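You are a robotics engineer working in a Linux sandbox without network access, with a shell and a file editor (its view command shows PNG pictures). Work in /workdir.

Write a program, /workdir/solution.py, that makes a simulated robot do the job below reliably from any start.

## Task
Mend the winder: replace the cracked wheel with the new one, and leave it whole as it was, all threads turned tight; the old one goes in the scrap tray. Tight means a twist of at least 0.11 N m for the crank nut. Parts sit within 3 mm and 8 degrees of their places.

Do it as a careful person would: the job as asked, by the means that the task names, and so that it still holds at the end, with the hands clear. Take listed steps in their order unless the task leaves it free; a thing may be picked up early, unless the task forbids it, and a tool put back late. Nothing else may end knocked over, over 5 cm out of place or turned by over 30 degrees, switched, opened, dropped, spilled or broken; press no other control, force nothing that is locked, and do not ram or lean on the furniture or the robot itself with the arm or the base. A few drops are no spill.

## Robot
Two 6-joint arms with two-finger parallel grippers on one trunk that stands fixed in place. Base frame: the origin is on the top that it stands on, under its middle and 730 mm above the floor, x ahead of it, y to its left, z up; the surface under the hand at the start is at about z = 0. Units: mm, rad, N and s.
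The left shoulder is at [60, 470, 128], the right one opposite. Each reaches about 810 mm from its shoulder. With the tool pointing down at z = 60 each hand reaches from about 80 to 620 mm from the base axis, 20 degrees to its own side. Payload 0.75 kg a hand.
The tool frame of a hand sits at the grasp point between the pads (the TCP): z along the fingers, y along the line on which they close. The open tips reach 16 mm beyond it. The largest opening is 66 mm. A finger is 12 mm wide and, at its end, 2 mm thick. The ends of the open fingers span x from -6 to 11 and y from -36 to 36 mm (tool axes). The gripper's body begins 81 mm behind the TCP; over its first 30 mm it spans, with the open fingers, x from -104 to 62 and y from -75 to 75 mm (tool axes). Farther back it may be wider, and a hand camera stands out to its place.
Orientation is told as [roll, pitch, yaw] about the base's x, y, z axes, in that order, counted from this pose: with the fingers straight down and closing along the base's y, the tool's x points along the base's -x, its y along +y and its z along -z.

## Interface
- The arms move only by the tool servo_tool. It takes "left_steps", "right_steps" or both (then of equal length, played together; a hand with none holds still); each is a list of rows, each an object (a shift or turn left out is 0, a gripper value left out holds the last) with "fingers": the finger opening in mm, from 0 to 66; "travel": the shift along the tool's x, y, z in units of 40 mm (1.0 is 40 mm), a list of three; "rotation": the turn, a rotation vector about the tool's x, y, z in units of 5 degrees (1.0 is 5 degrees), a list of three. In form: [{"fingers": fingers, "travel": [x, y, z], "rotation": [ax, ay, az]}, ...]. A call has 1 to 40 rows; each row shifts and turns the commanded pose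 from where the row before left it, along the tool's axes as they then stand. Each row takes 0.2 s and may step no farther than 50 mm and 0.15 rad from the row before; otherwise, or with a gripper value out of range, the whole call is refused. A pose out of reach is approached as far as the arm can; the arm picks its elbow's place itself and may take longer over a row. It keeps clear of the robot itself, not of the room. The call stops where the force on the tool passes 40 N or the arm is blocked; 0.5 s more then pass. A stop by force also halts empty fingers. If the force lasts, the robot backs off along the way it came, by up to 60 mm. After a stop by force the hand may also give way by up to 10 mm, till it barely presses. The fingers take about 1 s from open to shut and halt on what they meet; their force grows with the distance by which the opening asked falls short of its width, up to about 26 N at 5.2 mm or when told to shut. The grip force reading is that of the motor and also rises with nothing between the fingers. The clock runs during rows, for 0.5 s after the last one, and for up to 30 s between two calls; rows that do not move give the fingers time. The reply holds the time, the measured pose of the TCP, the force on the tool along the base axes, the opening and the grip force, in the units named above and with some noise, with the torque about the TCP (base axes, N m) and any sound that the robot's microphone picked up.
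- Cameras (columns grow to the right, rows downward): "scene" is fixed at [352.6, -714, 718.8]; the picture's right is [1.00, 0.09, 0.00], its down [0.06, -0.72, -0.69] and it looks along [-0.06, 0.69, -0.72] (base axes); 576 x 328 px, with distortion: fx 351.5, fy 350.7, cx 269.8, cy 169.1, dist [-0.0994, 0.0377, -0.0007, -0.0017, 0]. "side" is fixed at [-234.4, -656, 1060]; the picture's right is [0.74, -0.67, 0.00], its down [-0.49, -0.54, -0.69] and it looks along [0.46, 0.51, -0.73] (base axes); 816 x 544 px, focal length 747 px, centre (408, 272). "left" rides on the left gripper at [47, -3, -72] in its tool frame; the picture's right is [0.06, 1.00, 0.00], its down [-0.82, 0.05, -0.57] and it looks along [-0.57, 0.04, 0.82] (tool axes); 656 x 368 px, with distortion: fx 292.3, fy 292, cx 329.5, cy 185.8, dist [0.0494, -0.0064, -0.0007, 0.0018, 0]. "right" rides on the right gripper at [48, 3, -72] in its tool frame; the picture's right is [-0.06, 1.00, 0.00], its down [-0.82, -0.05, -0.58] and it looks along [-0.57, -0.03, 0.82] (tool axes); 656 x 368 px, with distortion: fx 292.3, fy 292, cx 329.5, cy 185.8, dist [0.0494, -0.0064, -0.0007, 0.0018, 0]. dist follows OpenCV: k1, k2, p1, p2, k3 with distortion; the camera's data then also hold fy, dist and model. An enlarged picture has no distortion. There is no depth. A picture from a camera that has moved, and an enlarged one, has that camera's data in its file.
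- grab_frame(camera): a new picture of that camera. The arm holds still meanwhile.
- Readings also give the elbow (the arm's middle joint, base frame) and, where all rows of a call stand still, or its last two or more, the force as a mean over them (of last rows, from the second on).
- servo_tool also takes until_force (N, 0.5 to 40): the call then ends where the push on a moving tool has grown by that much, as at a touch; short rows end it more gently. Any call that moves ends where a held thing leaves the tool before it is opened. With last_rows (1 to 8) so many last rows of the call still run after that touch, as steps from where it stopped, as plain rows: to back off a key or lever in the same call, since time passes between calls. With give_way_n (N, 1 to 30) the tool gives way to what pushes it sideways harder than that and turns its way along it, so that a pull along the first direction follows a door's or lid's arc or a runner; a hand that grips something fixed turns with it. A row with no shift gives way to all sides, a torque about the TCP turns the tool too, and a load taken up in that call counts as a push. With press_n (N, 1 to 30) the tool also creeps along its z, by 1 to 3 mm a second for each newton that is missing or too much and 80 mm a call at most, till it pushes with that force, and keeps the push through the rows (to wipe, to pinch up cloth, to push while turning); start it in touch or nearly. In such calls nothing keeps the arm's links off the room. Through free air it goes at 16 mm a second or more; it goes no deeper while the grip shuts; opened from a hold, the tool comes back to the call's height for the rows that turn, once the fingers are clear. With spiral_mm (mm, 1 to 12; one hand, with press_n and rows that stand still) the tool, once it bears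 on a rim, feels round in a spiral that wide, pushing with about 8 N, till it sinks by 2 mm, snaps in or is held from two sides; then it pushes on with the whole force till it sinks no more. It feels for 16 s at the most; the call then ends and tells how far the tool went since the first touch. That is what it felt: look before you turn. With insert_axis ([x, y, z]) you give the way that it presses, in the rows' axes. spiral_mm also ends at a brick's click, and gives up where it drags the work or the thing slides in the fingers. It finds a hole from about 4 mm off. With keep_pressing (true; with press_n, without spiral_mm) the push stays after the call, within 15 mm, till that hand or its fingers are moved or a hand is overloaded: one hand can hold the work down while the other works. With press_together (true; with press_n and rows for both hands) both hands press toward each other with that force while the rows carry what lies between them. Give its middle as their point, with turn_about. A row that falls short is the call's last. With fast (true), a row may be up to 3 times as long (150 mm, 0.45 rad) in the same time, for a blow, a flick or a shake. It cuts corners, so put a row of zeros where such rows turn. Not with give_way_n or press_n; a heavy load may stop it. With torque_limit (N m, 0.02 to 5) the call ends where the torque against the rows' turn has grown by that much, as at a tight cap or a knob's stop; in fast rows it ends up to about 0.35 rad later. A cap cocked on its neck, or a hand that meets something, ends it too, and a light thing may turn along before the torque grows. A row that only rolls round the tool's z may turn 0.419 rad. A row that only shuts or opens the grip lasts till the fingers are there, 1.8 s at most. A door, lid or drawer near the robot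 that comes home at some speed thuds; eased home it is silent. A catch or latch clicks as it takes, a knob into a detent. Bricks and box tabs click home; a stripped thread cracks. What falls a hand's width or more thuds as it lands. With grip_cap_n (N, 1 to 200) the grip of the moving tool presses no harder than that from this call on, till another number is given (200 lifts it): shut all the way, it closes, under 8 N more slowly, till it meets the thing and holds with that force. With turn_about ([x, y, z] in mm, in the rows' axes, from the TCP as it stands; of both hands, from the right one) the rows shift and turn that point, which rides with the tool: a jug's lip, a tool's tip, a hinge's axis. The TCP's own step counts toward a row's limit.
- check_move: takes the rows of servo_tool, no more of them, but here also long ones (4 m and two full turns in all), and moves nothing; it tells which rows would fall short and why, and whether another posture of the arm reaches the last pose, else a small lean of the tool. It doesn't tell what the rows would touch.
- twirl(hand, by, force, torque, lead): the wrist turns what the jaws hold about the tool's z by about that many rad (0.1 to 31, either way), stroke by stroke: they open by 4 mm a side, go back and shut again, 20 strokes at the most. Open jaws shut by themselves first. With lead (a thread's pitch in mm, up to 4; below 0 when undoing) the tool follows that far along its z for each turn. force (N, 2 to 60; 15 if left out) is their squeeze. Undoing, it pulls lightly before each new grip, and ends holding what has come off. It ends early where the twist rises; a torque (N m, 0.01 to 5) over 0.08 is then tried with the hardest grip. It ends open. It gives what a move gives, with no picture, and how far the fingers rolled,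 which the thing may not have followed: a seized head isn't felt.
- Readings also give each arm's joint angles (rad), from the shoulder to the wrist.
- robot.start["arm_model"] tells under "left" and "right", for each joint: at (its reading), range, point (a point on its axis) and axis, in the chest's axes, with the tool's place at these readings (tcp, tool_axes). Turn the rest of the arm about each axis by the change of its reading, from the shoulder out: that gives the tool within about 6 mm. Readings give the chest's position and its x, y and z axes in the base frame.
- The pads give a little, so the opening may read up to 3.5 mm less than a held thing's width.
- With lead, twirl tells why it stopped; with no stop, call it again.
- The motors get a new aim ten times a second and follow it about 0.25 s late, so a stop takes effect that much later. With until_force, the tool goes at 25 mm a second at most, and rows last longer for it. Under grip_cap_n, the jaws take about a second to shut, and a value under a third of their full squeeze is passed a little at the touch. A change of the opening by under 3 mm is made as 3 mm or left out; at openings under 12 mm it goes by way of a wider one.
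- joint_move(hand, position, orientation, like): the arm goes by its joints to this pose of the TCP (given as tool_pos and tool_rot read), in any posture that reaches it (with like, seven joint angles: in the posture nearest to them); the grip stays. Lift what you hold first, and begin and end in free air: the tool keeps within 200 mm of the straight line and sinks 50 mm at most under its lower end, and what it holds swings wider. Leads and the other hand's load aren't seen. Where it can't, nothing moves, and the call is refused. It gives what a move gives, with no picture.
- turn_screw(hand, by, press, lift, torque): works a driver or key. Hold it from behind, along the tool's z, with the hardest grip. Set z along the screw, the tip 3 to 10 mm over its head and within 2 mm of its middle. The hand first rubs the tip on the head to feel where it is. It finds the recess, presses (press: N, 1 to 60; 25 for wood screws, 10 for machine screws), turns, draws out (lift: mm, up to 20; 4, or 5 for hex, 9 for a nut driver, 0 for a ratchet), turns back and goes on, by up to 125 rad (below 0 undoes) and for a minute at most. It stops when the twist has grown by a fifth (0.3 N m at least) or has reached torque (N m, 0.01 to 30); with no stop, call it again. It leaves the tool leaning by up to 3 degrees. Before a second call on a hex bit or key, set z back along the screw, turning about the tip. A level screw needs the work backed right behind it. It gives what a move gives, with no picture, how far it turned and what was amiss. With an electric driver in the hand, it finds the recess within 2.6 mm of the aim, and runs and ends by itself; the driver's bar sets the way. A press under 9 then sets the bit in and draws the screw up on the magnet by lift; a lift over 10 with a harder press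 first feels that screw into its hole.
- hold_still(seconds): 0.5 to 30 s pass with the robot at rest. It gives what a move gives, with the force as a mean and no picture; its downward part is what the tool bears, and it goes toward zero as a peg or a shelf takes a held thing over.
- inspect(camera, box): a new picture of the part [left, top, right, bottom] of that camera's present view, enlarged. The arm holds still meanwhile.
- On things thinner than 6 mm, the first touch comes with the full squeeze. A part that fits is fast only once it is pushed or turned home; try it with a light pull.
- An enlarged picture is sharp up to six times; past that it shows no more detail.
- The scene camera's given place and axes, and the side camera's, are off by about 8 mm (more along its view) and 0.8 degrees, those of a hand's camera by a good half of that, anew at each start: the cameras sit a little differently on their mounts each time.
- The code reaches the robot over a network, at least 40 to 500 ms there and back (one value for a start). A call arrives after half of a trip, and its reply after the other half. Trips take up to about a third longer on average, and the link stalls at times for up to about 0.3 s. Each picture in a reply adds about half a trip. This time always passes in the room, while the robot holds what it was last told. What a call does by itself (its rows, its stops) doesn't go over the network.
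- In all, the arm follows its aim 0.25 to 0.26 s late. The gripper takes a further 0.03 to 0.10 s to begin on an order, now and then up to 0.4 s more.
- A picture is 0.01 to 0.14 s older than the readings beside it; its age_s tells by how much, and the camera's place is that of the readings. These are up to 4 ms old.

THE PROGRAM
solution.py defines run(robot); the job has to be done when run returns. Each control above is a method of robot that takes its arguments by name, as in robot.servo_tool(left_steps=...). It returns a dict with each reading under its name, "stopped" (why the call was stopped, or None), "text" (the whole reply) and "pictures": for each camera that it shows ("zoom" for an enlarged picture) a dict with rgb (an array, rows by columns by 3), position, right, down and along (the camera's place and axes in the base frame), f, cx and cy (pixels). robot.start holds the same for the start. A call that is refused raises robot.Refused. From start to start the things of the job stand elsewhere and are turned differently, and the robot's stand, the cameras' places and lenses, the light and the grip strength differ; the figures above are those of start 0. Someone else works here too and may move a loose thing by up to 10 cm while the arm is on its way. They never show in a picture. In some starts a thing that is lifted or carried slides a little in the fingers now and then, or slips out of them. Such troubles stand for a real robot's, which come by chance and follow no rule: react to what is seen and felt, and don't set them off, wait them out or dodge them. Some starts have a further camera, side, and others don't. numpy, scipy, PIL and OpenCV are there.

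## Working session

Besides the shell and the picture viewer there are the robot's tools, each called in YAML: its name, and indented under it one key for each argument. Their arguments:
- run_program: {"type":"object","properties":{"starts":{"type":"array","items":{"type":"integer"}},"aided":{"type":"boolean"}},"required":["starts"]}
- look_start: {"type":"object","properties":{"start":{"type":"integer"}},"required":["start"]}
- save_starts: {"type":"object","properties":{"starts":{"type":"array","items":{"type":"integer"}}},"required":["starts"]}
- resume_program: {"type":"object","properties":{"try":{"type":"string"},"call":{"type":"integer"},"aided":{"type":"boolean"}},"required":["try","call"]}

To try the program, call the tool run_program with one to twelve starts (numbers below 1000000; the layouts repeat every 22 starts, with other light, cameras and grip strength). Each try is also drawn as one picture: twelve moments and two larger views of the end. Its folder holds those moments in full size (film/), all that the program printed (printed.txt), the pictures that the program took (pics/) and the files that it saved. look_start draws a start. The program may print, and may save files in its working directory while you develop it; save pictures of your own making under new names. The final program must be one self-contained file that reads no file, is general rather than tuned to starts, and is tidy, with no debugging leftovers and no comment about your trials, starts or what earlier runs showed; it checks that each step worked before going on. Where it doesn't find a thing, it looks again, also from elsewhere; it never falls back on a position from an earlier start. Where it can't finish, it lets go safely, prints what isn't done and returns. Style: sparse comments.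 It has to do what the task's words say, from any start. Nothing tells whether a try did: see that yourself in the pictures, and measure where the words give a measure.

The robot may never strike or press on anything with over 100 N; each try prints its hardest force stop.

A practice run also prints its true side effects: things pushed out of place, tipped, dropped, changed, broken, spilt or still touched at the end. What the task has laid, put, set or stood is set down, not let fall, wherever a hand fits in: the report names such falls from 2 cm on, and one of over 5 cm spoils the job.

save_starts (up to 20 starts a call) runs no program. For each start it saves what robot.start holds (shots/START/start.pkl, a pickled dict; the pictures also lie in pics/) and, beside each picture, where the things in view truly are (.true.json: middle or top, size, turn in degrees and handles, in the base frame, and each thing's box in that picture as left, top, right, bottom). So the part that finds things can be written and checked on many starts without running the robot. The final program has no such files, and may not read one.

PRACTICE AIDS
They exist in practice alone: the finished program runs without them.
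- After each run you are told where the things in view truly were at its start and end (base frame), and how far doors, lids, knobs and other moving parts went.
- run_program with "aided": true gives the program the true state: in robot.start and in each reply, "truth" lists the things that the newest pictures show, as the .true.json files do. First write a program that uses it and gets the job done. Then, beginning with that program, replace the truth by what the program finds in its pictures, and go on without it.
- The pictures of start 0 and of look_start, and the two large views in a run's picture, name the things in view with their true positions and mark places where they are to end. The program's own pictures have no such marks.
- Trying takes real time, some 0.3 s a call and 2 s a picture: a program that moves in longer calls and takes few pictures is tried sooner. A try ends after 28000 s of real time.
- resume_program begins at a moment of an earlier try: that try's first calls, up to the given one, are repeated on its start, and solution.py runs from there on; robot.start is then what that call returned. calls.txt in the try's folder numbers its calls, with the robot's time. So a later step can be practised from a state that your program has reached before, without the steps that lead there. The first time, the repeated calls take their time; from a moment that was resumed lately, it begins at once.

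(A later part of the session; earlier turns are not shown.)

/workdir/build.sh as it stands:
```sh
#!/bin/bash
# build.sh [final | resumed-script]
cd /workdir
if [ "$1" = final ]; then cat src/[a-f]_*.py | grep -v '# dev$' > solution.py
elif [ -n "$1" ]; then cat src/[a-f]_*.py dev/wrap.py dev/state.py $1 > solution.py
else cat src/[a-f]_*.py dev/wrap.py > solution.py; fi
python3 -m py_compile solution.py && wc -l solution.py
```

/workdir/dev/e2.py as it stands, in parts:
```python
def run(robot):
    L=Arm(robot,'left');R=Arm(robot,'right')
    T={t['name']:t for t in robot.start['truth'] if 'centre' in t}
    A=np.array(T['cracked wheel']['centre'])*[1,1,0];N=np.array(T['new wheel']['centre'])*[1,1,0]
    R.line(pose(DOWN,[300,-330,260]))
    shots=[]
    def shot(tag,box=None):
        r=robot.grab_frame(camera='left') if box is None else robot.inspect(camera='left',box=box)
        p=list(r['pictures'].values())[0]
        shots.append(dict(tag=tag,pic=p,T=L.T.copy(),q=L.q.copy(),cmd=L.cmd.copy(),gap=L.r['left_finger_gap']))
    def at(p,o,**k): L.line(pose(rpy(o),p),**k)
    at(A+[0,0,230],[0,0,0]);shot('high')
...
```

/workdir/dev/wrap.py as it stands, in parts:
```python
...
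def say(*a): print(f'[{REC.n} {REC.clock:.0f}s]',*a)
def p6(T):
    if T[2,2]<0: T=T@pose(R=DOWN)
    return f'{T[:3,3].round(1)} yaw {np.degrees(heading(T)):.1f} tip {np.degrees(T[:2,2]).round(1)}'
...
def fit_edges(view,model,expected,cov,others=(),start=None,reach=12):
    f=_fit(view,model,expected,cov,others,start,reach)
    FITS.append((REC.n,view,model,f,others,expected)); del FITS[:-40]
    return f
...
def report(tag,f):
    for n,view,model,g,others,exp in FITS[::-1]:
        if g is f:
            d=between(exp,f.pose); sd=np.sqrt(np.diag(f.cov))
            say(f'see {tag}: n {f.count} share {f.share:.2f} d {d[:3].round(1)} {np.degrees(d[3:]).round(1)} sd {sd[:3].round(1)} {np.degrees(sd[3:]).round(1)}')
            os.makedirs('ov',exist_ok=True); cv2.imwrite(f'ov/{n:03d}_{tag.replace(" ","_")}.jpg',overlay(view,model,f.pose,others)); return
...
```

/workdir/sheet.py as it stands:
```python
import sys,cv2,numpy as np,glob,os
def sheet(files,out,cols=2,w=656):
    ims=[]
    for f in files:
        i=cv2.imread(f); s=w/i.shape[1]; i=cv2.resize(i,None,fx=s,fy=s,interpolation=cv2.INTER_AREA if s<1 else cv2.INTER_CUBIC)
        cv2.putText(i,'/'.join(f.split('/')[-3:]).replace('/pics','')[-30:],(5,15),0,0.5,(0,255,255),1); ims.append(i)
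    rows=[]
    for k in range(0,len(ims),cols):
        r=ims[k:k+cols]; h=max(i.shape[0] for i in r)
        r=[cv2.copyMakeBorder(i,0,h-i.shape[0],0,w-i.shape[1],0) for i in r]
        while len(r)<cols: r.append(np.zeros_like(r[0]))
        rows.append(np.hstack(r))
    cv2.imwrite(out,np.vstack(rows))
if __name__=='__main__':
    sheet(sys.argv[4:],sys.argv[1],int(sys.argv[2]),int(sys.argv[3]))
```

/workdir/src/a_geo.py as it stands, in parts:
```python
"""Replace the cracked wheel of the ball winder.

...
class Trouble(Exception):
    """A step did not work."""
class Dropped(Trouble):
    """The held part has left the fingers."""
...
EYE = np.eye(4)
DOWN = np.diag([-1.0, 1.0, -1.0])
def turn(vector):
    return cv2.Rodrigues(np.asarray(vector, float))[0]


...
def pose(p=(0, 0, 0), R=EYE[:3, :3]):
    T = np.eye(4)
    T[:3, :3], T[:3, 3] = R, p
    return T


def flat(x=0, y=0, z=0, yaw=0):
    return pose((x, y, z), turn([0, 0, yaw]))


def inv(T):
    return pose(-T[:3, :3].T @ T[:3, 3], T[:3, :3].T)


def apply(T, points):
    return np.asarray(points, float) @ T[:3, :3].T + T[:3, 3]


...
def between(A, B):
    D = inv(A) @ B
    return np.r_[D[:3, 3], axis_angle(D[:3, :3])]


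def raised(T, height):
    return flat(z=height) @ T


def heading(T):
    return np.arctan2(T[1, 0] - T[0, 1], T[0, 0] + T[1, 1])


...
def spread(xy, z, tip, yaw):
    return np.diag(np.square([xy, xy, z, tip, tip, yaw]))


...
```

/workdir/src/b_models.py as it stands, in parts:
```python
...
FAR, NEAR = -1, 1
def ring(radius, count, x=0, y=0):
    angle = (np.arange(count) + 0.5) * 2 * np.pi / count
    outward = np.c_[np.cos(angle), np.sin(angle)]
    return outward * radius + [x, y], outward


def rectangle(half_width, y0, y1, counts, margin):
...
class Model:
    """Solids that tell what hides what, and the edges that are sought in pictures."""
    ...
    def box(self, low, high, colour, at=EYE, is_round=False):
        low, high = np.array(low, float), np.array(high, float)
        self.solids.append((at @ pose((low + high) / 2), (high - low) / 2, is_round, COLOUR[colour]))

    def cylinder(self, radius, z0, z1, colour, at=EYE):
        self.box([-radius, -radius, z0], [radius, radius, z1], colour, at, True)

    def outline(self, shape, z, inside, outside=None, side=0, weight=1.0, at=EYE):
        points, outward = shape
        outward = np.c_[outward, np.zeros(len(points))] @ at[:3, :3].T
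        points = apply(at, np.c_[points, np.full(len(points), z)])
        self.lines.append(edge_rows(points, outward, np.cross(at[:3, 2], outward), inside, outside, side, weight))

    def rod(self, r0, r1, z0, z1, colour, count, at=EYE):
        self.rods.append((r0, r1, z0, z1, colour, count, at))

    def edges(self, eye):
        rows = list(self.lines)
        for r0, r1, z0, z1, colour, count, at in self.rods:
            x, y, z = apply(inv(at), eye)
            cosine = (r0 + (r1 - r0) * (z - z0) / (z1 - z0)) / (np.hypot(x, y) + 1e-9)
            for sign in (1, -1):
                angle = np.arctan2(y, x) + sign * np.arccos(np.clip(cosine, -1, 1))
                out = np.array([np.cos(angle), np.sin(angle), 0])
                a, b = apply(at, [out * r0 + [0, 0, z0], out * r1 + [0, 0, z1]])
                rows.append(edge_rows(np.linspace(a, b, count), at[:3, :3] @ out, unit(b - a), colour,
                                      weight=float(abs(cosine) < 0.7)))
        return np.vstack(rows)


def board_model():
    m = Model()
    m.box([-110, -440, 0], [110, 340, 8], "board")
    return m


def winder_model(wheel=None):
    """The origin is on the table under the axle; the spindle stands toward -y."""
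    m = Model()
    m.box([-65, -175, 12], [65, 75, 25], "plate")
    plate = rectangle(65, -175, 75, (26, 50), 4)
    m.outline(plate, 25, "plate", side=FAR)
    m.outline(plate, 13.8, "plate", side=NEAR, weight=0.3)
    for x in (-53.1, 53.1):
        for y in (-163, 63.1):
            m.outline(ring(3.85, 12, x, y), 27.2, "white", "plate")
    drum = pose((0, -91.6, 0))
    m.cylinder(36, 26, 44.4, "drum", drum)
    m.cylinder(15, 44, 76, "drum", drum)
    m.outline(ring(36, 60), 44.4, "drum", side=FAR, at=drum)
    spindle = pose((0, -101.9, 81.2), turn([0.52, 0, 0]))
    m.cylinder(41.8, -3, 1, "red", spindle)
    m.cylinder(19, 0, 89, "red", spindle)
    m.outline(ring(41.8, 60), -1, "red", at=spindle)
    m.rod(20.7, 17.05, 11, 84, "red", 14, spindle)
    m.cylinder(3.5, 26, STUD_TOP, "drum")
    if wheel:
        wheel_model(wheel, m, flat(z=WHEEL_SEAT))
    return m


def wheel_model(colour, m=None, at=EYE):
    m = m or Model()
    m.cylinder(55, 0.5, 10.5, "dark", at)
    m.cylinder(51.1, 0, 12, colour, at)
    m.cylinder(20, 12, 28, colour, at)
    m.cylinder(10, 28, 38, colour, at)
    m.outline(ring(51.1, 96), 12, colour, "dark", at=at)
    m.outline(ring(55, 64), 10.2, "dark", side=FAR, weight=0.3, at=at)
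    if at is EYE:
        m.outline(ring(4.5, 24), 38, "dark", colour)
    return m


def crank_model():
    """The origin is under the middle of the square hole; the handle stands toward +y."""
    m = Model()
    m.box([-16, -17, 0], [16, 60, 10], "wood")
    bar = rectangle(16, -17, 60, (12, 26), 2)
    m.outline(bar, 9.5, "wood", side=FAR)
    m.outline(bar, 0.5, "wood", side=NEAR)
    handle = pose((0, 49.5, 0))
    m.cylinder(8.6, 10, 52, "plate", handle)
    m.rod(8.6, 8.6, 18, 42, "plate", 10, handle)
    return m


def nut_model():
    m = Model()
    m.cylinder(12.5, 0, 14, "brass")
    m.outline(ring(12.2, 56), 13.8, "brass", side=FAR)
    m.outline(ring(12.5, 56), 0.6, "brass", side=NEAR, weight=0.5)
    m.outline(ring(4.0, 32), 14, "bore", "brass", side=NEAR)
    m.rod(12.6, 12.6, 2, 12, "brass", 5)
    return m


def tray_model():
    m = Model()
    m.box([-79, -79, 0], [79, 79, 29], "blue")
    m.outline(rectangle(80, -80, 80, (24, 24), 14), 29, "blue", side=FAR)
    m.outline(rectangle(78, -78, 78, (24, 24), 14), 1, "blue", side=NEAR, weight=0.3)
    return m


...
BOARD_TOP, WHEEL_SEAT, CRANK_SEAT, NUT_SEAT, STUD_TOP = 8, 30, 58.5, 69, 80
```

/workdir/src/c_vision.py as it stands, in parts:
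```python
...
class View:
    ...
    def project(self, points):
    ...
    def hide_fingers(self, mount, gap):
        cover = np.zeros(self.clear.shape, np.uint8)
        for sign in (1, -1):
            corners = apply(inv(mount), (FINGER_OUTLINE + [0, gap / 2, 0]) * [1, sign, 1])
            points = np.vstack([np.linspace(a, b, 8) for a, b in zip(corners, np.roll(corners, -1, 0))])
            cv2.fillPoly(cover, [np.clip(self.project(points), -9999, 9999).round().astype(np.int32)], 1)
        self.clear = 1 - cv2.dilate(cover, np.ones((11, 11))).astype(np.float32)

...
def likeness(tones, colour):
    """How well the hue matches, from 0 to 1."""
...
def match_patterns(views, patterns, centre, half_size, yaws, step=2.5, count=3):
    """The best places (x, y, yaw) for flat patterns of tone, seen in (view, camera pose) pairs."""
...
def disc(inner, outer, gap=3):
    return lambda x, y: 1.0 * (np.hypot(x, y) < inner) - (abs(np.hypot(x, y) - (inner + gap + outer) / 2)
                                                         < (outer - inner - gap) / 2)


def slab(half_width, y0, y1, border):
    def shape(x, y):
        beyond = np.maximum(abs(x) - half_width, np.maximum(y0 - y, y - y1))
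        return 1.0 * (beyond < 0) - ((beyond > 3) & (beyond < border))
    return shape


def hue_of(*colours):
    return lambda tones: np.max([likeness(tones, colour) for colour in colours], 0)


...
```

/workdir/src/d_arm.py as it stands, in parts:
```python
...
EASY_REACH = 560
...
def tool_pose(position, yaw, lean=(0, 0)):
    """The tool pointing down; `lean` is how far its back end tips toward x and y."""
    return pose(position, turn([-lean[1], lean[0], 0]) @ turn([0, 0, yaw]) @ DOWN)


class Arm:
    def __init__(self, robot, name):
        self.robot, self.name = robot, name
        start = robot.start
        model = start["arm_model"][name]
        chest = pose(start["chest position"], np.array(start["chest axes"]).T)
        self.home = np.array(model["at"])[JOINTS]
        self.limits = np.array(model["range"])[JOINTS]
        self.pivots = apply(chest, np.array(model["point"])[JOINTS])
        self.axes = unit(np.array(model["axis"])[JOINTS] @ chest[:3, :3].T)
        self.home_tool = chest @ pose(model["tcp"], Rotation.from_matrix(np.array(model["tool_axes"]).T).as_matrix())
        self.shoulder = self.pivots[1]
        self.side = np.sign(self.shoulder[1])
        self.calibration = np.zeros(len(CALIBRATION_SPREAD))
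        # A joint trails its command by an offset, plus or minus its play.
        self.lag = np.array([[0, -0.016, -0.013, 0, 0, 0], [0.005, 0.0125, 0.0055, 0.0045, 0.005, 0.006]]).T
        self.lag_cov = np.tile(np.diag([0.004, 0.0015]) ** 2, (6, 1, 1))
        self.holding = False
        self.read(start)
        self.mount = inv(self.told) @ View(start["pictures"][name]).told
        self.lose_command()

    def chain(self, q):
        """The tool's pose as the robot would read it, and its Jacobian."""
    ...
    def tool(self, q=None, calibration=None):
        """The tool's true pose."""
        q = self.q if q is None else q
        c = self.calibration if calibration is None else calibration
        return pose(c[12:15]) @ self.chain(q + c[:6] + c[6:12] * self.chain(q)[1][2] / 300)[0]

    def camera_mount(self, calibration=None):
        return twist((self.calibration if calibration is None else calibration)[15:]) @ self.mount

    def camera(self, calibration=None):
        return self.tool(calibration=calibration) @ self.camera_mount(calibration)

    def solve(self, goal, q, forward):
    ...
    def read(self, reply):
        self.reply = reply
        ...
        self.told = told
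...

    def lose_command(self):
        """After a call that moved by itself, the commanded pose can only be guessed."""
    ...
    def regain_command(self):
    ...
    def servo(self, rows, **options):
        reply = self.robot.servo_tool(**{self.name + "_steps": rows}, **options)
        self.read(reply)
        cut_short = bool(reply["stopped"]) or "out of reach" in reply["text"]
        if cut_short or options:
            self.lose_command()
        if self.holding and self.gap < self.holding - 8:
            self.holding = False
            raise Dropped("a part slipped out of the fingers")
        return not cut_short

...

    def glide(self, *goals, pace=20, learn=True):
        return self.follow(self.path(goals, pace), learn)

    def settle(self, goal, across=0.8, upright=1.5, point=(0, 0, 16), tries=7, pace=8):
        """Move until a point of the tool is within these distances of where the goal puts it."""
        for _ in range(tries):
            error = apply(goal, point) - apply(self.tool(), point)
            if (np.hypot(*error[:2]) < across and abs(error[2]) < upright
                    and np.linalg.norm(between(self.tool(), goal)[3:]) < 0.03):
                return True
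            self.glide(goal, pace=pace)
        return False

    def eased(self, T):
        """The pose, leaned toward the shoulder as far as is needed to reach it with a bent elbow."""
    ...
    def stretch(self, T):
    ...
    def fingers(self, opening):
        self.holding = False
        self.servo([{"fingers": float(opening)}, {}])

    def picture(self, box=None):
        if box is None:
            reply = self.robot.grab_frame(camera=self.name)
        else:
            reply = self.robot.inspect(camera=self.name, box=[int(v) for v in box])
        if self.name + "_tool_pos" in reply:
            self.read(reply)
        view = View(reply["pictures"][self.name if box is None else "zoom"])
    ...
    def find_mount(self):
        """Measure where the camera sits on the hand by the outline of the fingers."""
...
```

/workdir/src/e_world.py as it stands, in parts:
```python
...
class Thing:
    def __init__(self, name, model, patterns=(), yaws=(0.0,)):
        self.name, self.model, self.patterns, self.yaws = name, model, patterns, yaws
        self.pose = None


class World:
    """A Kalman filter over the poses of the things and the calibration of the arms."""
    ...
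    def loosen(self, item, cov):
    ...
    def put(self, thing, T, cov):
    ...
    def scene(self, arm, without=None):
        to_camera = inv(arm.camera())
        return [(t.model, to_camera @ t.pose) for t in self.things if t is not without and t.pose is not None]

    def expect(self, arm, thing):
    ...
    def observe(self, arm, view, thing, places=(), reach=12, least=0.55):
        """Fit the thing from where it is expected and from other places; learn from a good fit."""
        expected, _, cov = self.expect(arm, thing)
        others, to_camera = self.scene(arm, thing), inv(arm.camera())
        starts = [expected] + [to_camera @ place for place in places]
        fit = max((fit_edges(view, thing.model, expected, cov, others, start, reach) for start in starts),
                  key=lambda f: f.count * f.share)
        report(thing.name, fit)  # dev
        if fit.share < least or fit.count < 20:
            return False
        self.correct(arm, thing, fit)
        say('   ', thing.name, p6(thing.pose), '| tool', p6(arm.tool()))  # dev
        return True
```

View /workdir/pics/a.png

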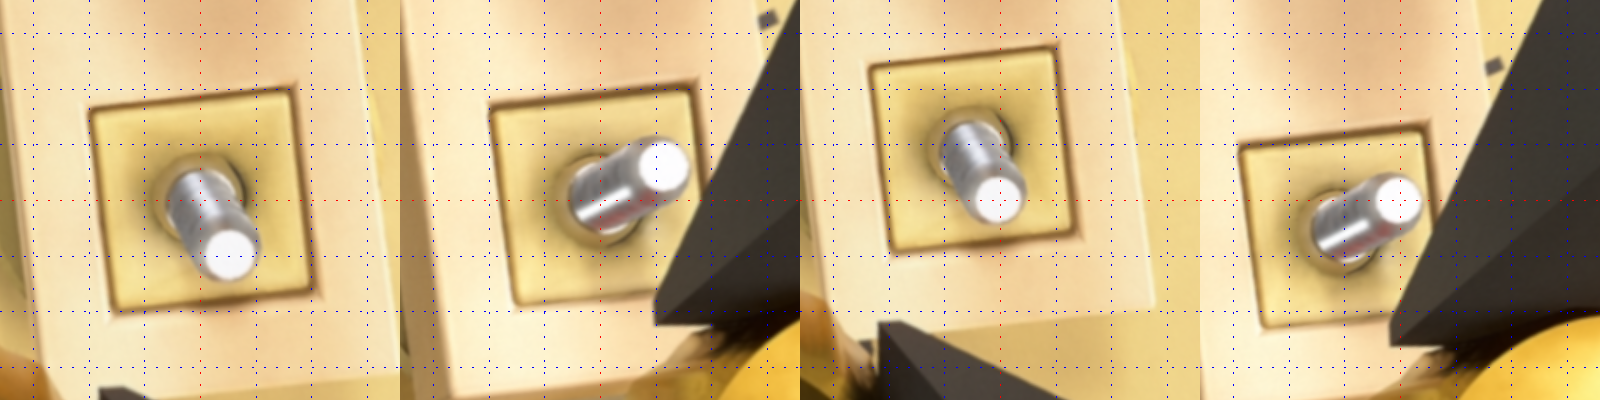

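```bash
cd /workdir; python3 - <<'EOF'
s=open('/workdir/src/b_models.py').read()
i=s.index("def crank_model"); j=s.index("def nut_model")
s=s[:i]+'''def crank_model():
    """The origin is under the middle of the square hole; the handle stands toward +y."""
    m = Model()
    for x0, y0, x1, y1 in ((-16, -17, 16, -9.5), (-16, 9.5, 16, 60), (-16, -10, -9.5, 10), (9.5, -10, 16, 10)):
        m.box([x0, y0, 0], [x1, y1, 10], "wood")
    points, outward = rectangle(9.5, -9.5, 9.5, (10, 10), 1.5)
    for shape in (rectangle(16, -17, 60, (14, 30), 2), (points, -outward)):
        m.outline(shape, 9.7, "wood", side=FAR)
        m.outline(shape, 0.3, "wood", side=NEAR)
    handle = pose((0, 49.5, 0))
    m.cylinder(8.6, 10, 52, "plate", handle)
    m.rod(8.6, 8.6, 18, 42, "plate", 10, handle)
    return m


'''+s[j:]
s=s.replace('''    m.cylinder(3.5, 26, STUD_TOP, "drum")
''','''    m.cylinder(3.5, 26, STUD_TOP, "drum")
''')
s=s.replace("m.cylinder(10, 28, 38, colour, at)","m.box([-9, -9, 28], [9, 9, 38], colour, at)")
s=s.replace('m.outline(ring(4.5, 24), 38, "dark", colour)','m.outline(ring(4.2, 24), 38, "dark", colour)')
s=s.replace('''    def edges(self, eye):''','''    def corners(self):
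        signs = np.array([(x, y, z) for x in (-1, 1) for y in (-1, 1) for z in (-1, 1)])
        return np.vstack([apply(at, signs * half) for at, half, _, _ in self.solids])

    def edges(self, eye):''')
open('/workdir/src/b_models.py','w').write(s)

s=open('/workdir/src/d_arm.py').read()
s=s.replace("        self.holding = False\n        self.read(start)","        self.held, self.grip = None, EYE\n        self.read(start)")
s=s.replace('''        if self.holding and self.gap < self.holding - 8:
            self.holding = False
            raise Dropped("a part slipped out of the fingers")
''','''        if self.held and self.gap < 5:
            raise Dropped(f"the {self.held.name} slipped out of the fingers")
''')
s=s.replace('''        self.holding = False
        self.servo([{"fingers": float(opening)}, {}])
''','''        self.servo([{"fingers": float(opening)}, {}])

    def roll(self, angle, rise=0.0, rate=0.41, **options):
        """Turn the tool about its own axis, anticlockwise as seen from above."""
        count = int(abs(angle) / rate) + 1
        row = {"rotation": [0, 0, -np.degrees(angle / count) / 5], "travel": [0, 0, -rise / count / 40]}
        self.command = self.command @ flat(z=-rise, yaw=-angle)
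        return self.servo([row] * count + [{}], **options)
''')
s=s.replace('''    def glide(self, *goals, pace=20, learn=True):
''','''    def glide(self, *goals, pace=20, learn=True):
        self.regain_command()
''')
s=s.replace('''    def settle(self, goal, across=0.8, upright=1.5, point=(0, 0, 16), tries=7, pace=8):''','''    def settle(self, goal, across=0.8, upright=1.5, point=(0, 0, 12), tries=7, pace=8):''')
open('/workdir/src/d_arm.py','w').write(s)

s=open('/workdir/src/e_world.py').read()
s=s.replace('''    def __init__(self, name, model, patterns=(), yaws=(0.0,)):
        self.name, self.model, self.patterns, self.yaws = name, model, patterns, yaws
        self.pose = None
''','''    def __init__(self, name, model, patterns=(), yaws=(0.0,), width=0):
        self.name, self.model, self.patterns, self.yaws, self.width = name, model, patterns, yaws, width
        self.pose = None
''')
s=s.replace('''        return [(t.model, to_camera @ t.pose) for t in self.things if t is not without and t.pose is not None]
''','''        placed = [(thing, thing.pose) for thing in self.things] + [(arm.held, arm.tool() @ arm.grip)]
        return [(thing.model, to_camera @ T) for thing, T in placed if thing not in (None, without) and T is not None]
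''')
s=s.replace('''        say('   ', thing.name, p6(thing.pose), '| tool', p6(arm.tool()))  # dev
        return True
''','''        say('   ', thing.name, p6(thing.pose), '| tool', p6(arm.tool()))  # dev
        return True

    def observe_held(self, arm, view, cov, reach=20, least=0.5):
        expected = inv(arm.camera_mount()) @ arm.grip
        fit = fit_edges(view, arm.held.model, expected, cov, self.scene(arm, arm.held), reach=reach)
        report('held ' + arm.held.name, fit)  # dev
        if fit.share < least or fit.count < 20:
            return False
        arm.grip = arm.camera_mount() @ fit.pose
        return True
''')
open('/workdir/src/e_world.py','w').write(s)
EOF
cat > src/f_job.py <<'EOF'
# ---------------------------------------------------------------- the job

QUARTER = np.pi / 2
PITCH = 1.0
STROKE = 5.2
ALL_ROUND = np.radians(np.arange(-180, 180, 10))
LYING = spread(4, 1, 0.004, 0.1)


def darkness(tones):
    return np.clip(-tones[..., 2], 0, 1.5)


def brightness(tones):
    return likeness(tones, "white") * np.clip(1 + tones[..., 2], 0, 1)


def rim(inner, outer):
    return lambda x, y: 1.0 * (abs(np.hypot(x, y) - (inner + outer) / 2) < (outer - inner) / 2) - (
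        abs(np.hypot(x, y) - inner + 8) < 5)


def zoom_box(lens, points, margin=14):
    pixels = lens.project(points)
    low, high = pixels.min(0) - margin, pixels.max(0) + margin
    half = np.maximum((high - low) / 2, [55, 31])
    half = np.minimum(np.maximum(half, half[::-1] * [1.2, 0.56]), lens.size / 2)
    middle = np.clip((low + high) / 2, half, lens.size - half)
    return np.r_[middle - half, middle + half].round()


class Job:
    def __init__(self, robot):
        self.robot = robot
        self.left, self.right = self.arms = [Arm(robot, "left"), Arm(robot, "right")]
        self.lens = {arm: View(robot.start["pictures"][arm.name]) for arm in self.arms}
        self.board = Thing("board", board_model())
        self.winder = Thing("winder", winder_model("yellow"),
                            [(26, 190, hue_of("plate", "yellow", "red"), slab(65, -175, 75, 35)),
                             (42, 80, hue_of("yellow", "wood"), disc(50, 75))], ALL_ROUND)
        self.nut = Thing("nut", nut_model(), [(10, 26, hue_of("brass"), disc(12, 25))], width=26)
        self.crank = Thing("crank", crank_model(), [(8, 75, hue_of("wood", "plate"), slab(16, -17, 60, 14))],
                           ALL_ROUND, 32)
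        self.old_wheel = Thing("cracked wheel", wheel_model("yellow"), [(12, 76, hue_of("yellow"), disc(50, 75))],
                               width=40)
        self.new_wheel = Thing("new wheel", wheel_model("white"),
                               [(12, 76, brightness, disc(50, 75)), (10, 60, darkness, rim(50, 57))], width=40)
        self.tray = Thing("tray", tray_model(), [(20, 150, hue_of("blue"), slab(80, -80, 80, 25))],
                          np.radians(np.arange(-45, 45, 5)))
        self.world = World(self.arms, [self.board, self.winder, self.nut, self.crank, self.old_wheel,
                                       self.new_wheel, self.tray])

    # ------------------------------------------------------------ places and ways

    def on_winder(self, x=0, y=0, z=0, yaw=0):
        return flat(*self.winder.pose[:2, 3], 0, heading(self.winder.pose)) @ flat(x, y, z, yaw)

    def over_axle(self, z, yaw, x=0, y=0):
        return self.on_winder(x, y) @ tool_pose((0, 0, z), yaw)

    def rest_pose(self, arm):
        return tool_pose((125, 290 * arm.side, 105), -QUARTER * arm.side)

    def headroom(self, arm, a, b):
        """The height of the TCP at which the hand and its load clear all that stands between two points."""
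        points = np.vstack([apply(t.pose, t.model.corners()) for t in self.world.things if t.pose is not None])
        along = np.clip((points[:, :2] - a) @ (b - a) / ((b - a) @ (b - a) + 1e-9), 0, 1)
        near = np.linalg.norm(points[:, :2] - a - along[:, None] * (b - a), axis=1) < 75
        below = max(16, arm.grip[2, 3] if arm.held else 0)
        return max(points[near, 2].max(initial=0) + 15, 75) + below

    def travel(self, arm, goal):
        for other in self.arms:
            if other is not arm and other.tool()[1, 3] * other.side < 250 or other is not arm and other.tool()[0, 3] > 170:
                self.move(other, self.rest_pose(other))
        self.move(arm, goal)

    def move(self, arm, goal):
        here = arm.tool()
        height = self.headroom(arm, here[:2, 3], goal[:2, 3])
        way = [arm.eased(raised(T, height - T[2, 3])) for T in (here, goal) if T[2, 3] < height - 3]
        if not arm.glide(*way, goal, pace=22 if arm.held else 35):
            raise Trouble(f"the {arm.name} arm was stopped on its way")

    # ------------------------------------------------------------ looking

    def close_up(self, arm, points):
        return arm.picture(zoom_box(self.lens[arm], apply(inv(arm.camera()), points)))

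    def look(self, arm, thing, **options):
        if thing in (self.nut, self.crank):
            return self.world.observe(arm, self.close_up(arm, apply(thing.pose, thing.model.corners())), thing, **options)
        return self.world.observe(arm, arm.picture(), thing, **options)

    def look_at_winder(self, arm, slide=1.5):
        self.world.loosen(self.winder, spread(slide, 0, 0, slide / 100))
        before = self.winder.pose
        if not self.look(arm, self.winder):
            raise Trouble("the winder is not where it stood")
        for part in self.mounted:
            part.pose = self.winder.pose @ inv(before) @ part.pose

    def check_grip(self, arm, cov):
        for reach in (12, 28):
            view = self.close_up(arm, apply(arm.tool() @ arm.grip, arm.held.model.corners()))
            if self.world.observe_held(arm, view, cov, reach):
                return view
        raise Trouble(f"the {arm.held.name} is not held as it should be")

    def survey(self):
        scene = View(self.robot.start["pictures"]["scene"])
        views = [(scene, scene.told)]
        for arm in self.arms:
            self.lens[arm].hide_fingers(arm.mount, arm.gap)
            views.append((self.lens[arm], arm.camera()))
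        for thing, z, half in ((self.winder, 0, 250), (self.tray, BOARD_TOP, 450), (self.new_wheel, BOARD_TOP, 450)):
            score, x, y, yaw = match_patterns(views, thing.patterns, (340, 50), half, thing.yaws, 5, 1)[0]
            say('start', thing.name, score, x, y, yaw)  # dev
            self.world.put(thing, flat(x, y, z, yaw), spread(20, 0.01, 1e-4, 0.12))
        self.mounted = [self.crank, self.nut]
        self.dress()
        for arm in self.arms:
            arm.glide(raised(self.rest_pose(arm), 120), self.rest_pose(arm), pace=35)
            if not arm.find_mount():
                raise Trouble("mount")
        self.nut_arm = min(self.arms, key=lambda a: a.stretch(self.over_axle(90, 0)))
        self.calibrated = []
        self.calibrate(self.nut_arm)

    def calibrate(self, arm):
        """Look at the winder from two sides."""
        yaw = -QUARTER * arm.side
        self.travel(arm, arm.eased(self.over_axle(220, yaw)))
        view = arm.picture()
        places = match_patterns([(view, arm.camera())], self.winder.patterns, self.winder.pose[:2, 3], 70,
                                heading(self.winder.pose) + np.radians(np.arange(-20, 21, 4)), count=1)
        if not self.world.observe(arm, view, self.winder, [flat(x, y, 0, a) for _, x, y, a in places], 28, 0.4):
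            raise Trouble("the winder was not found")
        if not self.calibrated:
            self.dress()
        self.calibrated.append(arm)
        arm.glide(arm.eased(self.over_axle(160, 0, x=-25)))
        self.look_at_winder(arm, 0)

    def dress(self):
        self.world.put(self.board, self.on_winder(), spread(0, 0, 0, 0))
        self.world.put(self.crank, self.on_winder(z=CRANK_SEAT), spread(1.5, 1, 0.04, 0.1))
        self.world.put(self.nut, self.on_winder(z=NUT_SEAT), spread(1.5, 1.5, 0.01, 0.01))

    # ------------------------------------------------------------ handling

    def take(self, arm, thing):
        """Shut the fingers on the thing."""
        arm.fingers(0)
        if abs(arm.gap - thing.width + 1.5) > 4:
            arm.fingers(thing.width + 14)
            raise Trouble(f"the fingers missed the {thing.name}")
        self.hold(arm, thing)

    def hold(self, arm, thing):
        arm.held, arm.grip, thing.pose = thing, inv(arm.tool()) @ thing.pose, None
        arm.grip[1, 3] = 0
        arm.lag_cov[1:3, 0, 0] += 0.003 ** 2
        if thing in self.mounted:
            self.mounted.remove(thing)

    def let_go(self, arm, at, extra=12):
        thing, arm.held = arm.held, None
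        self.world.put(thing, at, LYING)
        arm.fingers(thing.width + extra)
        arm.lag_cov[1:3, 0, 0] += 0.003 ** 2

    def set_down(self, arm, place):
        goal = place @ inv(arm.grip)
        self.travel(arm, raised(goal, 30))
        self.check_grip(arm, spread(1.5, 1.5, 0.05, 0.03))
        goal = place @ inv(arm.grip)
        arm.settle(raised(goal, 8), 3, 2)
        arm.glide(raised(goal, -1.5), pace=3, learn=False)
        say('set down', p6(arm.tool() @ arm.grip))  # dev
        self.let_go(arm, place)
        arm.glide(raised(goal, 45), pace=12)

    def spare_place(self, x, y, yaw):
        return flat(self.board.pose[0, 3] + x, y, 0, yaw)

    # ------------------------------------------------------------ the nut

    def nut_grip(self, arm, height, roll):
        """The tool on the stud's axis, with the wrist at this roll."""
        T = self.over_axle(height + 20, 0)
        T = T @ flat(yaw=heading(T @ pose(R=DOWN)) - np.arctan2(*(T[1::-1, 3] - arm.shoulder[1::-1])) - roll)
        return T

    def nut_is_free(self, arm):
        before = arm.tool()
        arm.glide(raised(before, 3.5), learn=False)
        rise = arm.tool()[2, 3] - before[2, 3]
        say('pull', round(rise, 1), arm.reply[arm.name + '_force'])  # dev
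        if rise > 1.6:
            arm.glide(raised(arm.tool(), 5), learn=False)
            say('pull more', round(arm.tool()[2, 3] - before[2, 3], 1), arm.reply[arm.name + '_force'])  # dev
            if arm.tool()[2, 3] - before[2, 3] > 5:
                return True
        arm.glide(before, learn=False)
        return False

    def undo_nut(self):
        arm, height = self.nut_arm, NUT_SEAT
        arm.fingers(34)
        yaw = -QUARTER * arm.side
        self.travel(arm, arm.eased(self.over_axle(135, yaw)))
        self.look_at_winder(arm)
        arm.settle(self.over_axle(108, yaw))
        arm.settle(self.over_axle(height + 20, yaw))
        for _ in range(14):
            arm.roll(-STROKE / 2 - arm.q[5])
            self.look_at_winder(arm)
            arm.settle(self.nut_grip(arm, height, -STROKE / 2), 0.7, 1.2)
            say('grip', p6(inv(self.winder.pose) @ arm.tool()))  # dev
            arm.fingers(19)
            if abs(arm.gap - 24.5) > 3:
                raise Trouble("the fingers missed the nut")
            arm.roll(STROKE, PITCH * STROKE / (2 * np.pi))
            height += PITCH * STROKE / (2 * np.pi)
            self.nut.pose = self.on_winder(z=height)
            grip = inv(arm.tool()) @ self.nut.pose
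            if self.nut_is_free(arm):
                break
            arm.fingers(32)
        else:
            raise Trouble("the nut does not come off")
        arm.fingers(0)
        self.hold(arm, self.nut)
        arm.grip = flat(z=grip[2, 3]) @ pose(R=DOWN)
        arm.glide(raised(arm.tool(), 10), pace=5)
        arm.roll(-arm.q[5] * 0.6)
        self.set_down(arm, self.spare_place(-150, 125 * arm.side, 0) @ flat(yaw=-QUARTER * arm.side))

    # ------------------------------------------------------------ crank and wheels

    def lean_for_axle(self, arm, yaw):
        """The tool's turn in the winder's frame, leaned about the closing axis to spare the arm's reach."""
        for lean in np.arange(0, 0.4, 0.03):
            T = min((self.over_axle(115, yaw) @ pose(R=turn([0, a, 0])) for a in (lean, -lean)), key=arm.stretch)
            if arm.stretch(T) < EASY_REACH:
                break
        return pose(R=(inv(self.on_winder()) @ T)[:3, :3])

    def crank_hold(self):
        return flat(0, 8, 2) @ self.lean_for_axle(self.left, QUARTER) @ flat(-2, 0, -16)

    def wheel_hold(self, arm):
        return flat(0, 0, 15.5) @ self.lean_for_axle(arm, QUARTER if arm is self.left else 0) @ flat(-2, 0, -16)

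    def take_off_crank(self):
        arm, hold = self.left, self.crank_hold()
        if arm not in self.calibrated:
            self.calibrate(arm)
        arm.fingers(46)
        self.travel(arm, raised(self.crank.pose @ hold, 60))
        self.look_at_winder(arm)
        self.world.put(self.crank, self.crank.pose, spread(0.7, 0.7, 0.04, 0.1))
        if not self.look(arm, self.crank, least=0.4):
            raise Trouble("the crank was not found")
        goal = self.on_winder(z=CRANK_SEAT, yaw=heading(inv(self.winder.pose) @ self.crank.pose)) @ hold
        arm.settle(raised(goal, 15), 1.5, 3)
        arm.settle(goal, 1, 0.8)
        self.take(arm, self.crank)
        arm.glide(raised(arm.tool(), 30), pace=4, learn=False)
        self.set_down(arm, self.spare_place(-185, 200, -QUARTER))

    def take_off_wheel(self):
        arm = self.nut_arm
        if arm not in self.calibrated:
            self.calibrate(arm)
        hold = self.wheel_hold(arm)
        arm.fingers(54)
        self.travel(arm, raised(self.on_winder(z=WHEEL_SEAT) @ hold, 55))
        self.look_at_winder(arm)
        self.old_wheel.pose = self.on_winder(z=WHEEL_SEAT)
        goal = self.old_wheel.pose @ hold
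        arm.settle(raised(goal, 18), 1.5, 3)
        arm.settle(goal, 0.8, 1.2)
        self.take(arm, self.old_wheel)
        self.winder.model = winder_model()
        top = raised(arm.tool(), 62)
        arm.glide(top, pace=4, learn=False)
        say('lifted', between(top, arm.tool()), arm.reply[arm.name + '_force'])  # dev
        self.check_grip(arm, spread(1.5, 1.5, 0.03, 0.01))
        arm.glide(self.on_winder(-100, -20) @ inv(self.on_winder()) @ top)
        self.look_at_winder(arm, 3)
        self.set_down(arm, self.spare_place(-172, 0, -2 * QUARTER))


def run(robot):
    job = Job(robot)
    job.survey()
    job.undo_nut()
    job.take_off_crank()
    job.take_off_wheel()
    job.travel(job.left, job.over_axle(160, -QUARTER))
    job.look_at_winder(job.left)
    job.close_up(job.left, apply(job.winder.pose, [[-20, -20, 26], [20, 20, 26], [0, 0, 80]]))
    job.travel(job.left, job.over_axle(130, 0, x=-60))
    job.look_at_winder(job.left)
    job.close_up(job.left, apply(job.winder.pose, [[-20, -20, 26], [20, 20, 26], [0, 0, 80]]))
EOF
./build.sh
```

```text
1186 solution.py
```

run_program:
  starts: [4]

```text
start 4: the program ran to its end; ended at 176 s after 109 calls; force stops 0; side effects: bw nut is still touched; picture: runs/010_start4/film.png
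truly, at the start (base frame, mm): new wheel middle [317.0, 324.0, 27.0], turned 179.0 degrees; crank middle [372.0, 162.0, 84.0], turned 90.0 degrees; crank nut middle [372.0, 140.0, 76.0], turned -90.0 degrees; cracked wheel middle [372.0, 140.0, 49.0], turned -90.0 degrees; scrap tray top [372.0, -160.0, 12.0], turned -90.0 degrees; winder base middle [372.0, 90.0, 87.0], turned -90.0 degrees; scrap tray middle [372.0, -160.0, 23.0], turned -90.0 degrees; parts board middle [372.0, 90.0, 4.0], turned -90.0 degrees; winder leaflet middle [604.0, 120.0, 133.0], turned -88.0 degrees
truly, at the end (base frame, mm): new wheel middle [317.0, 324.0, 27.0], turned 179.0 degrees; crank middle [352.0, 172.0, 84.0], turned 96.0 degrees; crank nut middle [221.0, 123.0, 40.0], turned -155.0 degrees; cracked wheel middle [354.0, 150.0, 49.0], turned -84.0 degrees; scrap tray top [372.0, -160.0, 12.0], turned -90.0 degrees; winder base middle [359.0, 100.0, 87.0], turned -85.0 degrees; parts board middle [372.0, 90.0, 4.0], turned -90.0 degrees; scrap tray middle [372.0, -160.0, 23.0], turned -90.0 degrees; winder leaflet middle [604.0, 120.0, 133.0], turned -88.0 degrees
9s]     winder [354.4 140.7   0. ] yaw 0.5 tip [-0. -0.] | tool [356.2 141.5  92.4] yaw 164.5 tip [-0.1 -0.2]
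[56 90s] grip [ 0.2  0.3 91.9] yaw 162.4 tip [-0.2 -0.1]
[59 97s] pull 0.6 [-2.1, 1.1, -12.2]
[63 103s] see winder: n 132 share 0.97 d [-3.   1.6 -0. ] [ 0.  -0.   0.9] sd [0.1 0.1 0.1] [0.1 0.1 0.1]
[63 103s]     winder [351.4 142.2   0. ] yaw 1.4 tip [-0. -0.] | tool [355.4 142.9  93.2] yaw 164.1 tip [-0.3 -0.2]
[64 104s] grip [ 0.  -0.2 93. ] yaw 161.0 tip [-0.1  0.1]
[67 110s] pull 0.3 [-1.9, 0.2, -13.8]
[71 116s] see winder: n 130 share 0.96 d [-2.3  2.2 -0.1] [ 0.  -0.   0.8] sd [0.1 0.1 0.1] [0.1 0.1 0.1]
[71 116s]     winder [349.6 143.9  -0. ] yaw 2.0 tip [-0. -0.] | tool [351.9 141.7  92.9] yaw 163.6 tip [-0.3 -0.2]
[75 121s] grip [ 0.5 -0.  94.2] yaw 160.7 tip [-0.2 -0. ]
[78 127s] pull 0.1 [0.0, -2.1, -12.9]
[82 133s] see winder: n 131 share 0.95 d [-2.   0.9 -0. ] [ 0.  -0.   0.5] sd [0.1 0.1 0.1] [0.1 0.1 0.1]
[82 133s]     winder [347.8 144.5  -0. ] yaw 2.6 tip [-0. -0.] | tool [350.7 142.5  95.6] yaw 163.6 tip [-0.5  0.3]
[85 137s] grip [ 0.6 -0.2 94.5] yaw 159.8 tip [-0.2 -0.2]
[88 143s] pull 0.4 [-1.7, 0.3, -12.1]
[92 150s] see winder: n 134 share 0.95 d [-3.3  2.5 -0. ] [ 0.  -0.   1.4] sd [0.1 0.1 0.1] [0.1 0.1 0.1]
[92 150s]     winder [344.6 146.5  -0. ] yaw 4.1 tip [-0.  0.] | tool [348.  144.9  94.9] yaw 163.7 tip [-0.4 -0.2]
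[99 158s] grip [ 1.3 -1.2 96.4] yaw 158.1 tip [-0.2  0.2]
[102 164s] pull 4.2 [0.0, 0.5, -2.1]
[103 165s] pull more 12.2 [-0.4, 0.7, -2.3]
[108 175s] see held nut: n 0 share 0.00 d [0. 0. 0.] [ 0. -0.  0.] sd [1.5 1.5 1.5] [2.9 2.9 1.7]
[109 175s] see held nut: n 10 share 0.40 d [1.2 0.  0.7] [-0.   1.2 -0. ] sd [0.9 0.7 1.3] [2.5 2.6 1.7]
Traceback (most recent call last):
  File "solution.py", line 1182, in run
    else: _run(REC)
          ~~~~^^^^^
  File "solution.py", line 1103, in run
    job.undo_nut()
    ~~~~~~~~~~~~^^
  File "solution.py", line 1042, in undo_nut
    self.set_down(arm, self.spare_place(-150, 125 * arm.side, 0) @ flat(yaw=-QUARTER * arm.side))
    ~~~~~~~~~~~~~^^^^^^^^^^^^^^^^^^^^^^^^^^^^^^^^^^^^^^^^^^^^^^^^^^^^^^^^^^^^^^^^^^^^^^^^^^^^^^^^
  File "solution.py", line 980, in set_down
    self.check_grip(arm, spread(1.5, 1.5, 0.05, 0.03))
    ~~~~~~~~~~~~~~~^^^^^^^^^^^^^^^^^^^^^^^^^^^^^^^^^^^
  File "solution.py", line 912, in check_grip
    raise Trouble(f"the {arm.held.name} is not held as it should be")
<run_path>.Trouble: the nut is not held as it should be

[109 175s] cpu 3
```

```bash
cd /workdir; grep -v "    winder" runs/010_start4/printed.txt | cut -c1-150 | head -24; cd runs/010_start4; python3 ../../sheet.py ../../pics/a.png 3 500 ov/10* film/11*
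```

```text
[0 0s] start winder 3.2182677 370 140 0.0
[0 0s] start tray 0.50388384 385 -185 0.0
[0 0s] start new wheel 1.5253108 340 320 0.0
[3 6s] see mount: n 99 share 0.99 d [-7.9 -0.1  5.8] [-0.1 -0.   0.2] sd [0.1 0.1 0.1] [0.1 0.1 0.1]
[3 6s] mount [ 46.33  -2.96 -71.15] [ 54.13  -2.91 -77.02]
[6 12s] see mount: n 100 share 1.00 d [-1.8  1.7  7.8] [ 0.1  0.1 -0.2] sd [0.1 0.1 0.2] [0.1 0.1 0.1]
[6 12s] mount [ 46.57   3.48 -71.67] [ 48.45   1.72 -79.41]
[8 16s] see winder: n 328 share 0.96 d [10.6 -8.8 -1.7] [-0.4 -2.6 -2.6] sd [0.1 0.2 0.4] [0.2 0.1 0.1]
[10 20s] see winder: n 180 share 0.94 d [ 1.5 -0.1  0.8] [-0.  -0.4 -0.1] sd [0.2 0.1 0.2] [0.1 0.1 0.1]
[13 26s] see winder: n 171 share 0.97 d [ 0.2  1.1 -0.4] [0.1 0.  0.2] sd [0.1 0.2 0.2] [0.2 0.1 0.1]
[20 35s] see winder: n 123 share 0.96 d [-0.2  0.3 -0.3] [-0.2  0.  -0. ] sd [0.1 0.1 0.2] [0.2 0.2 0.1]
[24 40s] grip [-0.2 -0.1 88. ] yaw 165.3 tip [0.2 0. ]
[27 46s] pull 0.2 [-1.2, 0.5, -12.0]
[31 52s] see winder: n 122 share 0.96 d [-2.6  0.9  0.1] [ 0.  -0.1  0.9] sd [0.1 0.1 0.1] [0.1 0.1 0.1]
[38 60s] grip [ 0.7  0.3 90.4] yaw 164.0 tip [-0.1 -0. ]
[41 67s] pull 0.6 [-1.3, -0.3, -12.4]
[45 73s] see winder: n 125 share 0.97 d [-2.8  1.5 -0. ] [ 0.  -0.   0.8] sd [0.1 0.1 0.1] [0.1 0.1 0.1]
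[48 77s] grip [ 0.3 -0.1 91. ] yaw 162.8 tip [-0.3 -0.1]
[51 83s] pull -0.1 [1.2, -2.1, -11.2]
[55 89s] see winder: n 126 share 0.96 d [-1.3  0.4  0.1] [ 0.  -0.   0.5] sd [0.1 0.1 0.1] [0.1 0.1 0.1]
[56 90s] grip [ 0.2  0.3 91.9] yaw 162.4 tip [-0.2 -0.1]
[59 97s] pull 0.6 [-2.1, 1.1, -12.2]
[63 103s] see winder: n 132 share 0.97 d [-3.   1.6 -0. ] [ 0.  -0.   0.9] sd [0.1 0.1 0.1] [0.1 0.1 0.1]
[64 104s] grip [ 0.  -0.2 93. ] yaw 161.0 tip [-0.1  0.1]
```

View /workdir/pics/a.png

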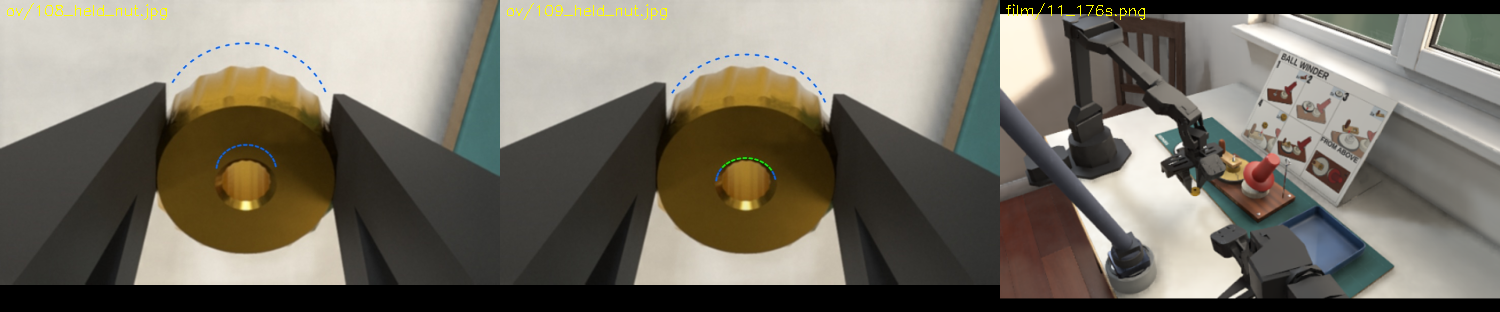

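```bash
cd /workdir; python3 dev/mkstate.py runs/010_start4 107; cat > dev/r1.py <<'EOF'
def resumed(job):
    arm, w = job.left, job.world
    def where(tag):
        c=arm.solve(arm.command,arm.q,lambda q:arm.chain(q)[0])[0]
        say(tag, p6(arm.tool()), 'cmd-told',(arm.command[:3,3]-arm.told[:3,3]).round(1),'lag',((c-arm.q)*1000).round(0), 'F', arm.reply.get(arm.name+'_mean force'))
    def step(d,n=1,**k):
        rows=[{'travel':(arm.command[:3,:3].T@np.array(d)/40).tolist()}]*n+[{}]*3
        r=job.robot.servo_tool(left_steps=rows,**k); arm.read(r); arm.command=pose(np.array(d)*n)@arm.command
    T=arm.tool(); arm.glide(raised(T,24-T[2,3]),pace=5); where('near')
    for i in range(12): step([0,0,-1]); where('down')
    for i in range(6): step([1,0,0]); where('x')
    for i in range(6): step([0,1,0]); where('y')
    for i in range(10): step([0,0,3]); where('up')
    step([0,0,-0.6],37,until_force=6); where('until'); arm.lose_command()
    T=arm.tool(); arm.glide(raised(T,5),pace=5); where('near')
    r=job.robot.servo_tool(left_steps=[{}]*20,press_n=3); arm.read(r); where('press3')
    r=job.robot.servo_tool(left_steps=[{}]*5); arm.read(r); where('after')
EOF
./build.sh dev/r1.py
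```

```text
state at 107 ['left', 'right', 'board', 'winder', 'nut', 'crank', 'old_wheel', 'new_wheel', 'tray', 'mounted', 'nut_arm', 'calibrated']
1204 solution.py
```

resume_program:
  try: "010_start4"
  call: 107

```text
start 4: the program ran to its end; ended at 246 s after 40 calls; force stops 0; side effects: bw nut is still touched; picture: runs/011_start4/film.png
truly, at the start (base frame, mm): new wheel middle [317.0, 324.0, 27.0], turned 179.0 degrees; crank middle [372.0, 162.0, 84.0], turned 90.0 degrees; crank nut middle [372.0, 140.0, 76.0], turned -90.0 degrees; cracked wheel middle [372.0, 140.0, 49.0], turned -90.0 degrees; scrap tray top [372.0, -160.0, 12.0], turned -90.0 degrees; winder base middle [372.0, 90.0, 87.0], turned -90.0 degrees; scrap tray middle [372.0, -160.0, 23.0], turned -90.0 degrees; parts board middle [372.0, 90.0, 4.0], turned -90.0 degrees; winder leaflet middle [604.0, 120.0, 133.0], turned -88.0 degrees
truly, at the end (base frame, mm): new wheel middle [317.0, 324.0, 27.0], turned 179.0 degrees; crank middle [352.0, 172.0, 84.0], turned 96.0 degrees; crank nut middle [231.0, 119.0, 7.0], turned -155.0 degrees; cracked wheel middle [354.0, 150.0, 49.0], turned -84.0 degrees; scrap tray top [372.0, -160.0, 12.0], turned -90.0 degrees; winder base middle [359.0, 100.0, 87.0], turned -85.0 degrees; parts board middle [372.0, 90.0, 4.0], turned -90.0 degrees; scrap tray middle [372.0, -160.0, 23.0], turned -90.0 degrees; winder leaflet middle [604.0, 120.0, 133.0], turned -88.0 degrees
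-6. -21.  -9.] F [-3.23, 1.22, 15.64]
[130 211s] y [213.3 121.5  19. ] yaw -90.0 tip [-0.1  1.2] cmd-told [ 6.2  5.2 -6.5] lag [-18.  11.  10.  -7. -15. -10.] F [-2.97, -0.08, 15.66]
[131 212s] y [213.3 121.5  19. ] yaw -90.0 tip [-0.1  1.3] cmd-told [ 6.2  6.2 -6.5] lag [-18.   9.  12.  -8. -14. -10.] F [-2.69, -1.3, 13.45]
[132 214s] y [213.4 121.6  19. ] yaw -90.1 tip [-0.2  1.6] cmd-told [ 6.1  7.1 -6.5] lag [-19.   9.  12.  -8.  -9.  -9.] F [-2.09, -2.25, 13.76]
[133 215s] up [214. 122.  19.] yaw -90.1 tip [-0.   1.4] cmd-told [ 5.5  6.6 -3.5] lag [-17.   2.  11.  -9.  -4.  -5.] F [-1.61, -3.08, 8.06]
[134 217s] up [215.  125.   19.2] yaw -89.8 tip [0.1 0.8] cmd-told [ 4.4  3.6 -0.6] lag [-12.  -3.   8.  -6.  -6.  -7.] F [-0.65, -1.85, 4.71]
[135 218s] up [215.2 127.4  19.2] yaw -89.7 tip [0.3 0.2] cmd-told [4.1 1.2 2.4] lag [ -9. -10.   5.  -5.  -8.  -7.] F [-0.24, -1.74, 2.78]
[136 220s] up [215.5 129.6  19.3] yaw -89.6 tip [ 0.5 -0.3] cmd-told [ 3.8 -1.1  5.4] lag [ -7. -15.   2.  -3.  -9.  -8.] F [-0.13, -1.48, 0.23]
[137 221s] up [215.6 131.6  19.6] yaw -89.6 tip [ 0.7 -0.8] cmd-told [ 3.6 -3.1  8.2] lag [ -4. -21.  -0.  -3. -10.  -6.] F [0.55, -1.46, -1.69]
[138 223s] up [215.1 133.1  21.3] yaw -89.5 tip [ 0.8 -1. ] cmd-told [ 4.1 -4.6  9.5] lag [ -4. -21.  -6.  -2.  -8.  -8.] F [0.09, -0.91, -2.38]
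[139 224s] up [214.8 133.9  23.6] yaw -89.6 tip [ 0.9 -1.2] cmd-told [ 4.4 -5.4 10.3] lag [ -4. -23.  -6.  -2. -10.  -7.] F [-0.27, -0.23, -2.28]
[140 226s] up [214.5 134.4  25.8] yaw -89.5 tip [ 0.9 -1.2] cmd-told [ 4.6 -5.9 11.1] lag [ -4. -23. -10.  -2.  -7.  -8.] F [-0.38, -0.01, -2.46]
[141 227s] up [214.7 134.3  28.6] yaw -89.5 tip [ 0.9 -1.2] cmd-told [ 4.4 -5.8 11.3] lag [ -3. -23. -10.  -2.  -6.  -8.] F [-0.18, 0.08, -2.23]
[142 229s] up [214.6 134.4  31.2] yaw -89.5 tip [ 0.9 -1.2] cmd-told [ 4.5 -5.9 11.7] lag [ -3. -23. -11.  -2.  -5.  -8.] F [-0.27, -0.23, -2.52]
[143 237s] until [218.1 128.   20.8] yaw -89.6 tip [0.2 0.3] cmd-told [ 1.2  0.5 -0.4] lag [ -2.  -5.   9.  -4. -15.  -4.] F [0.26, -0.22, 0.69]
[145 240s] near [218.3 126.8  27.2] yaw -89.4 tip [0.2 0.5] cmd-told [ 3.5 -7.6 14.8] lag [  0. -27. -17.   0.   2.  -6.] F None
[146 244s] press3 [222.2 119.2  19.4] yaw -89.4 tip [-0.6  2.1] cmd-told [-0.1  0.1 22.4] lag [  0. -48. -17.   1.  55.  -6.] F [-0.22, 0.34, 2.0]
[147 246s] after [222.  119.5  19.3] yaw -89.5 tip [-0.4  2. ] cmd-told [-0.  -0.2 22.5] lag [  1. -49. -16.  -1.  53.  -3.] F [0.63, -1.11, 1.98]
[147 246s] cpu 0
```

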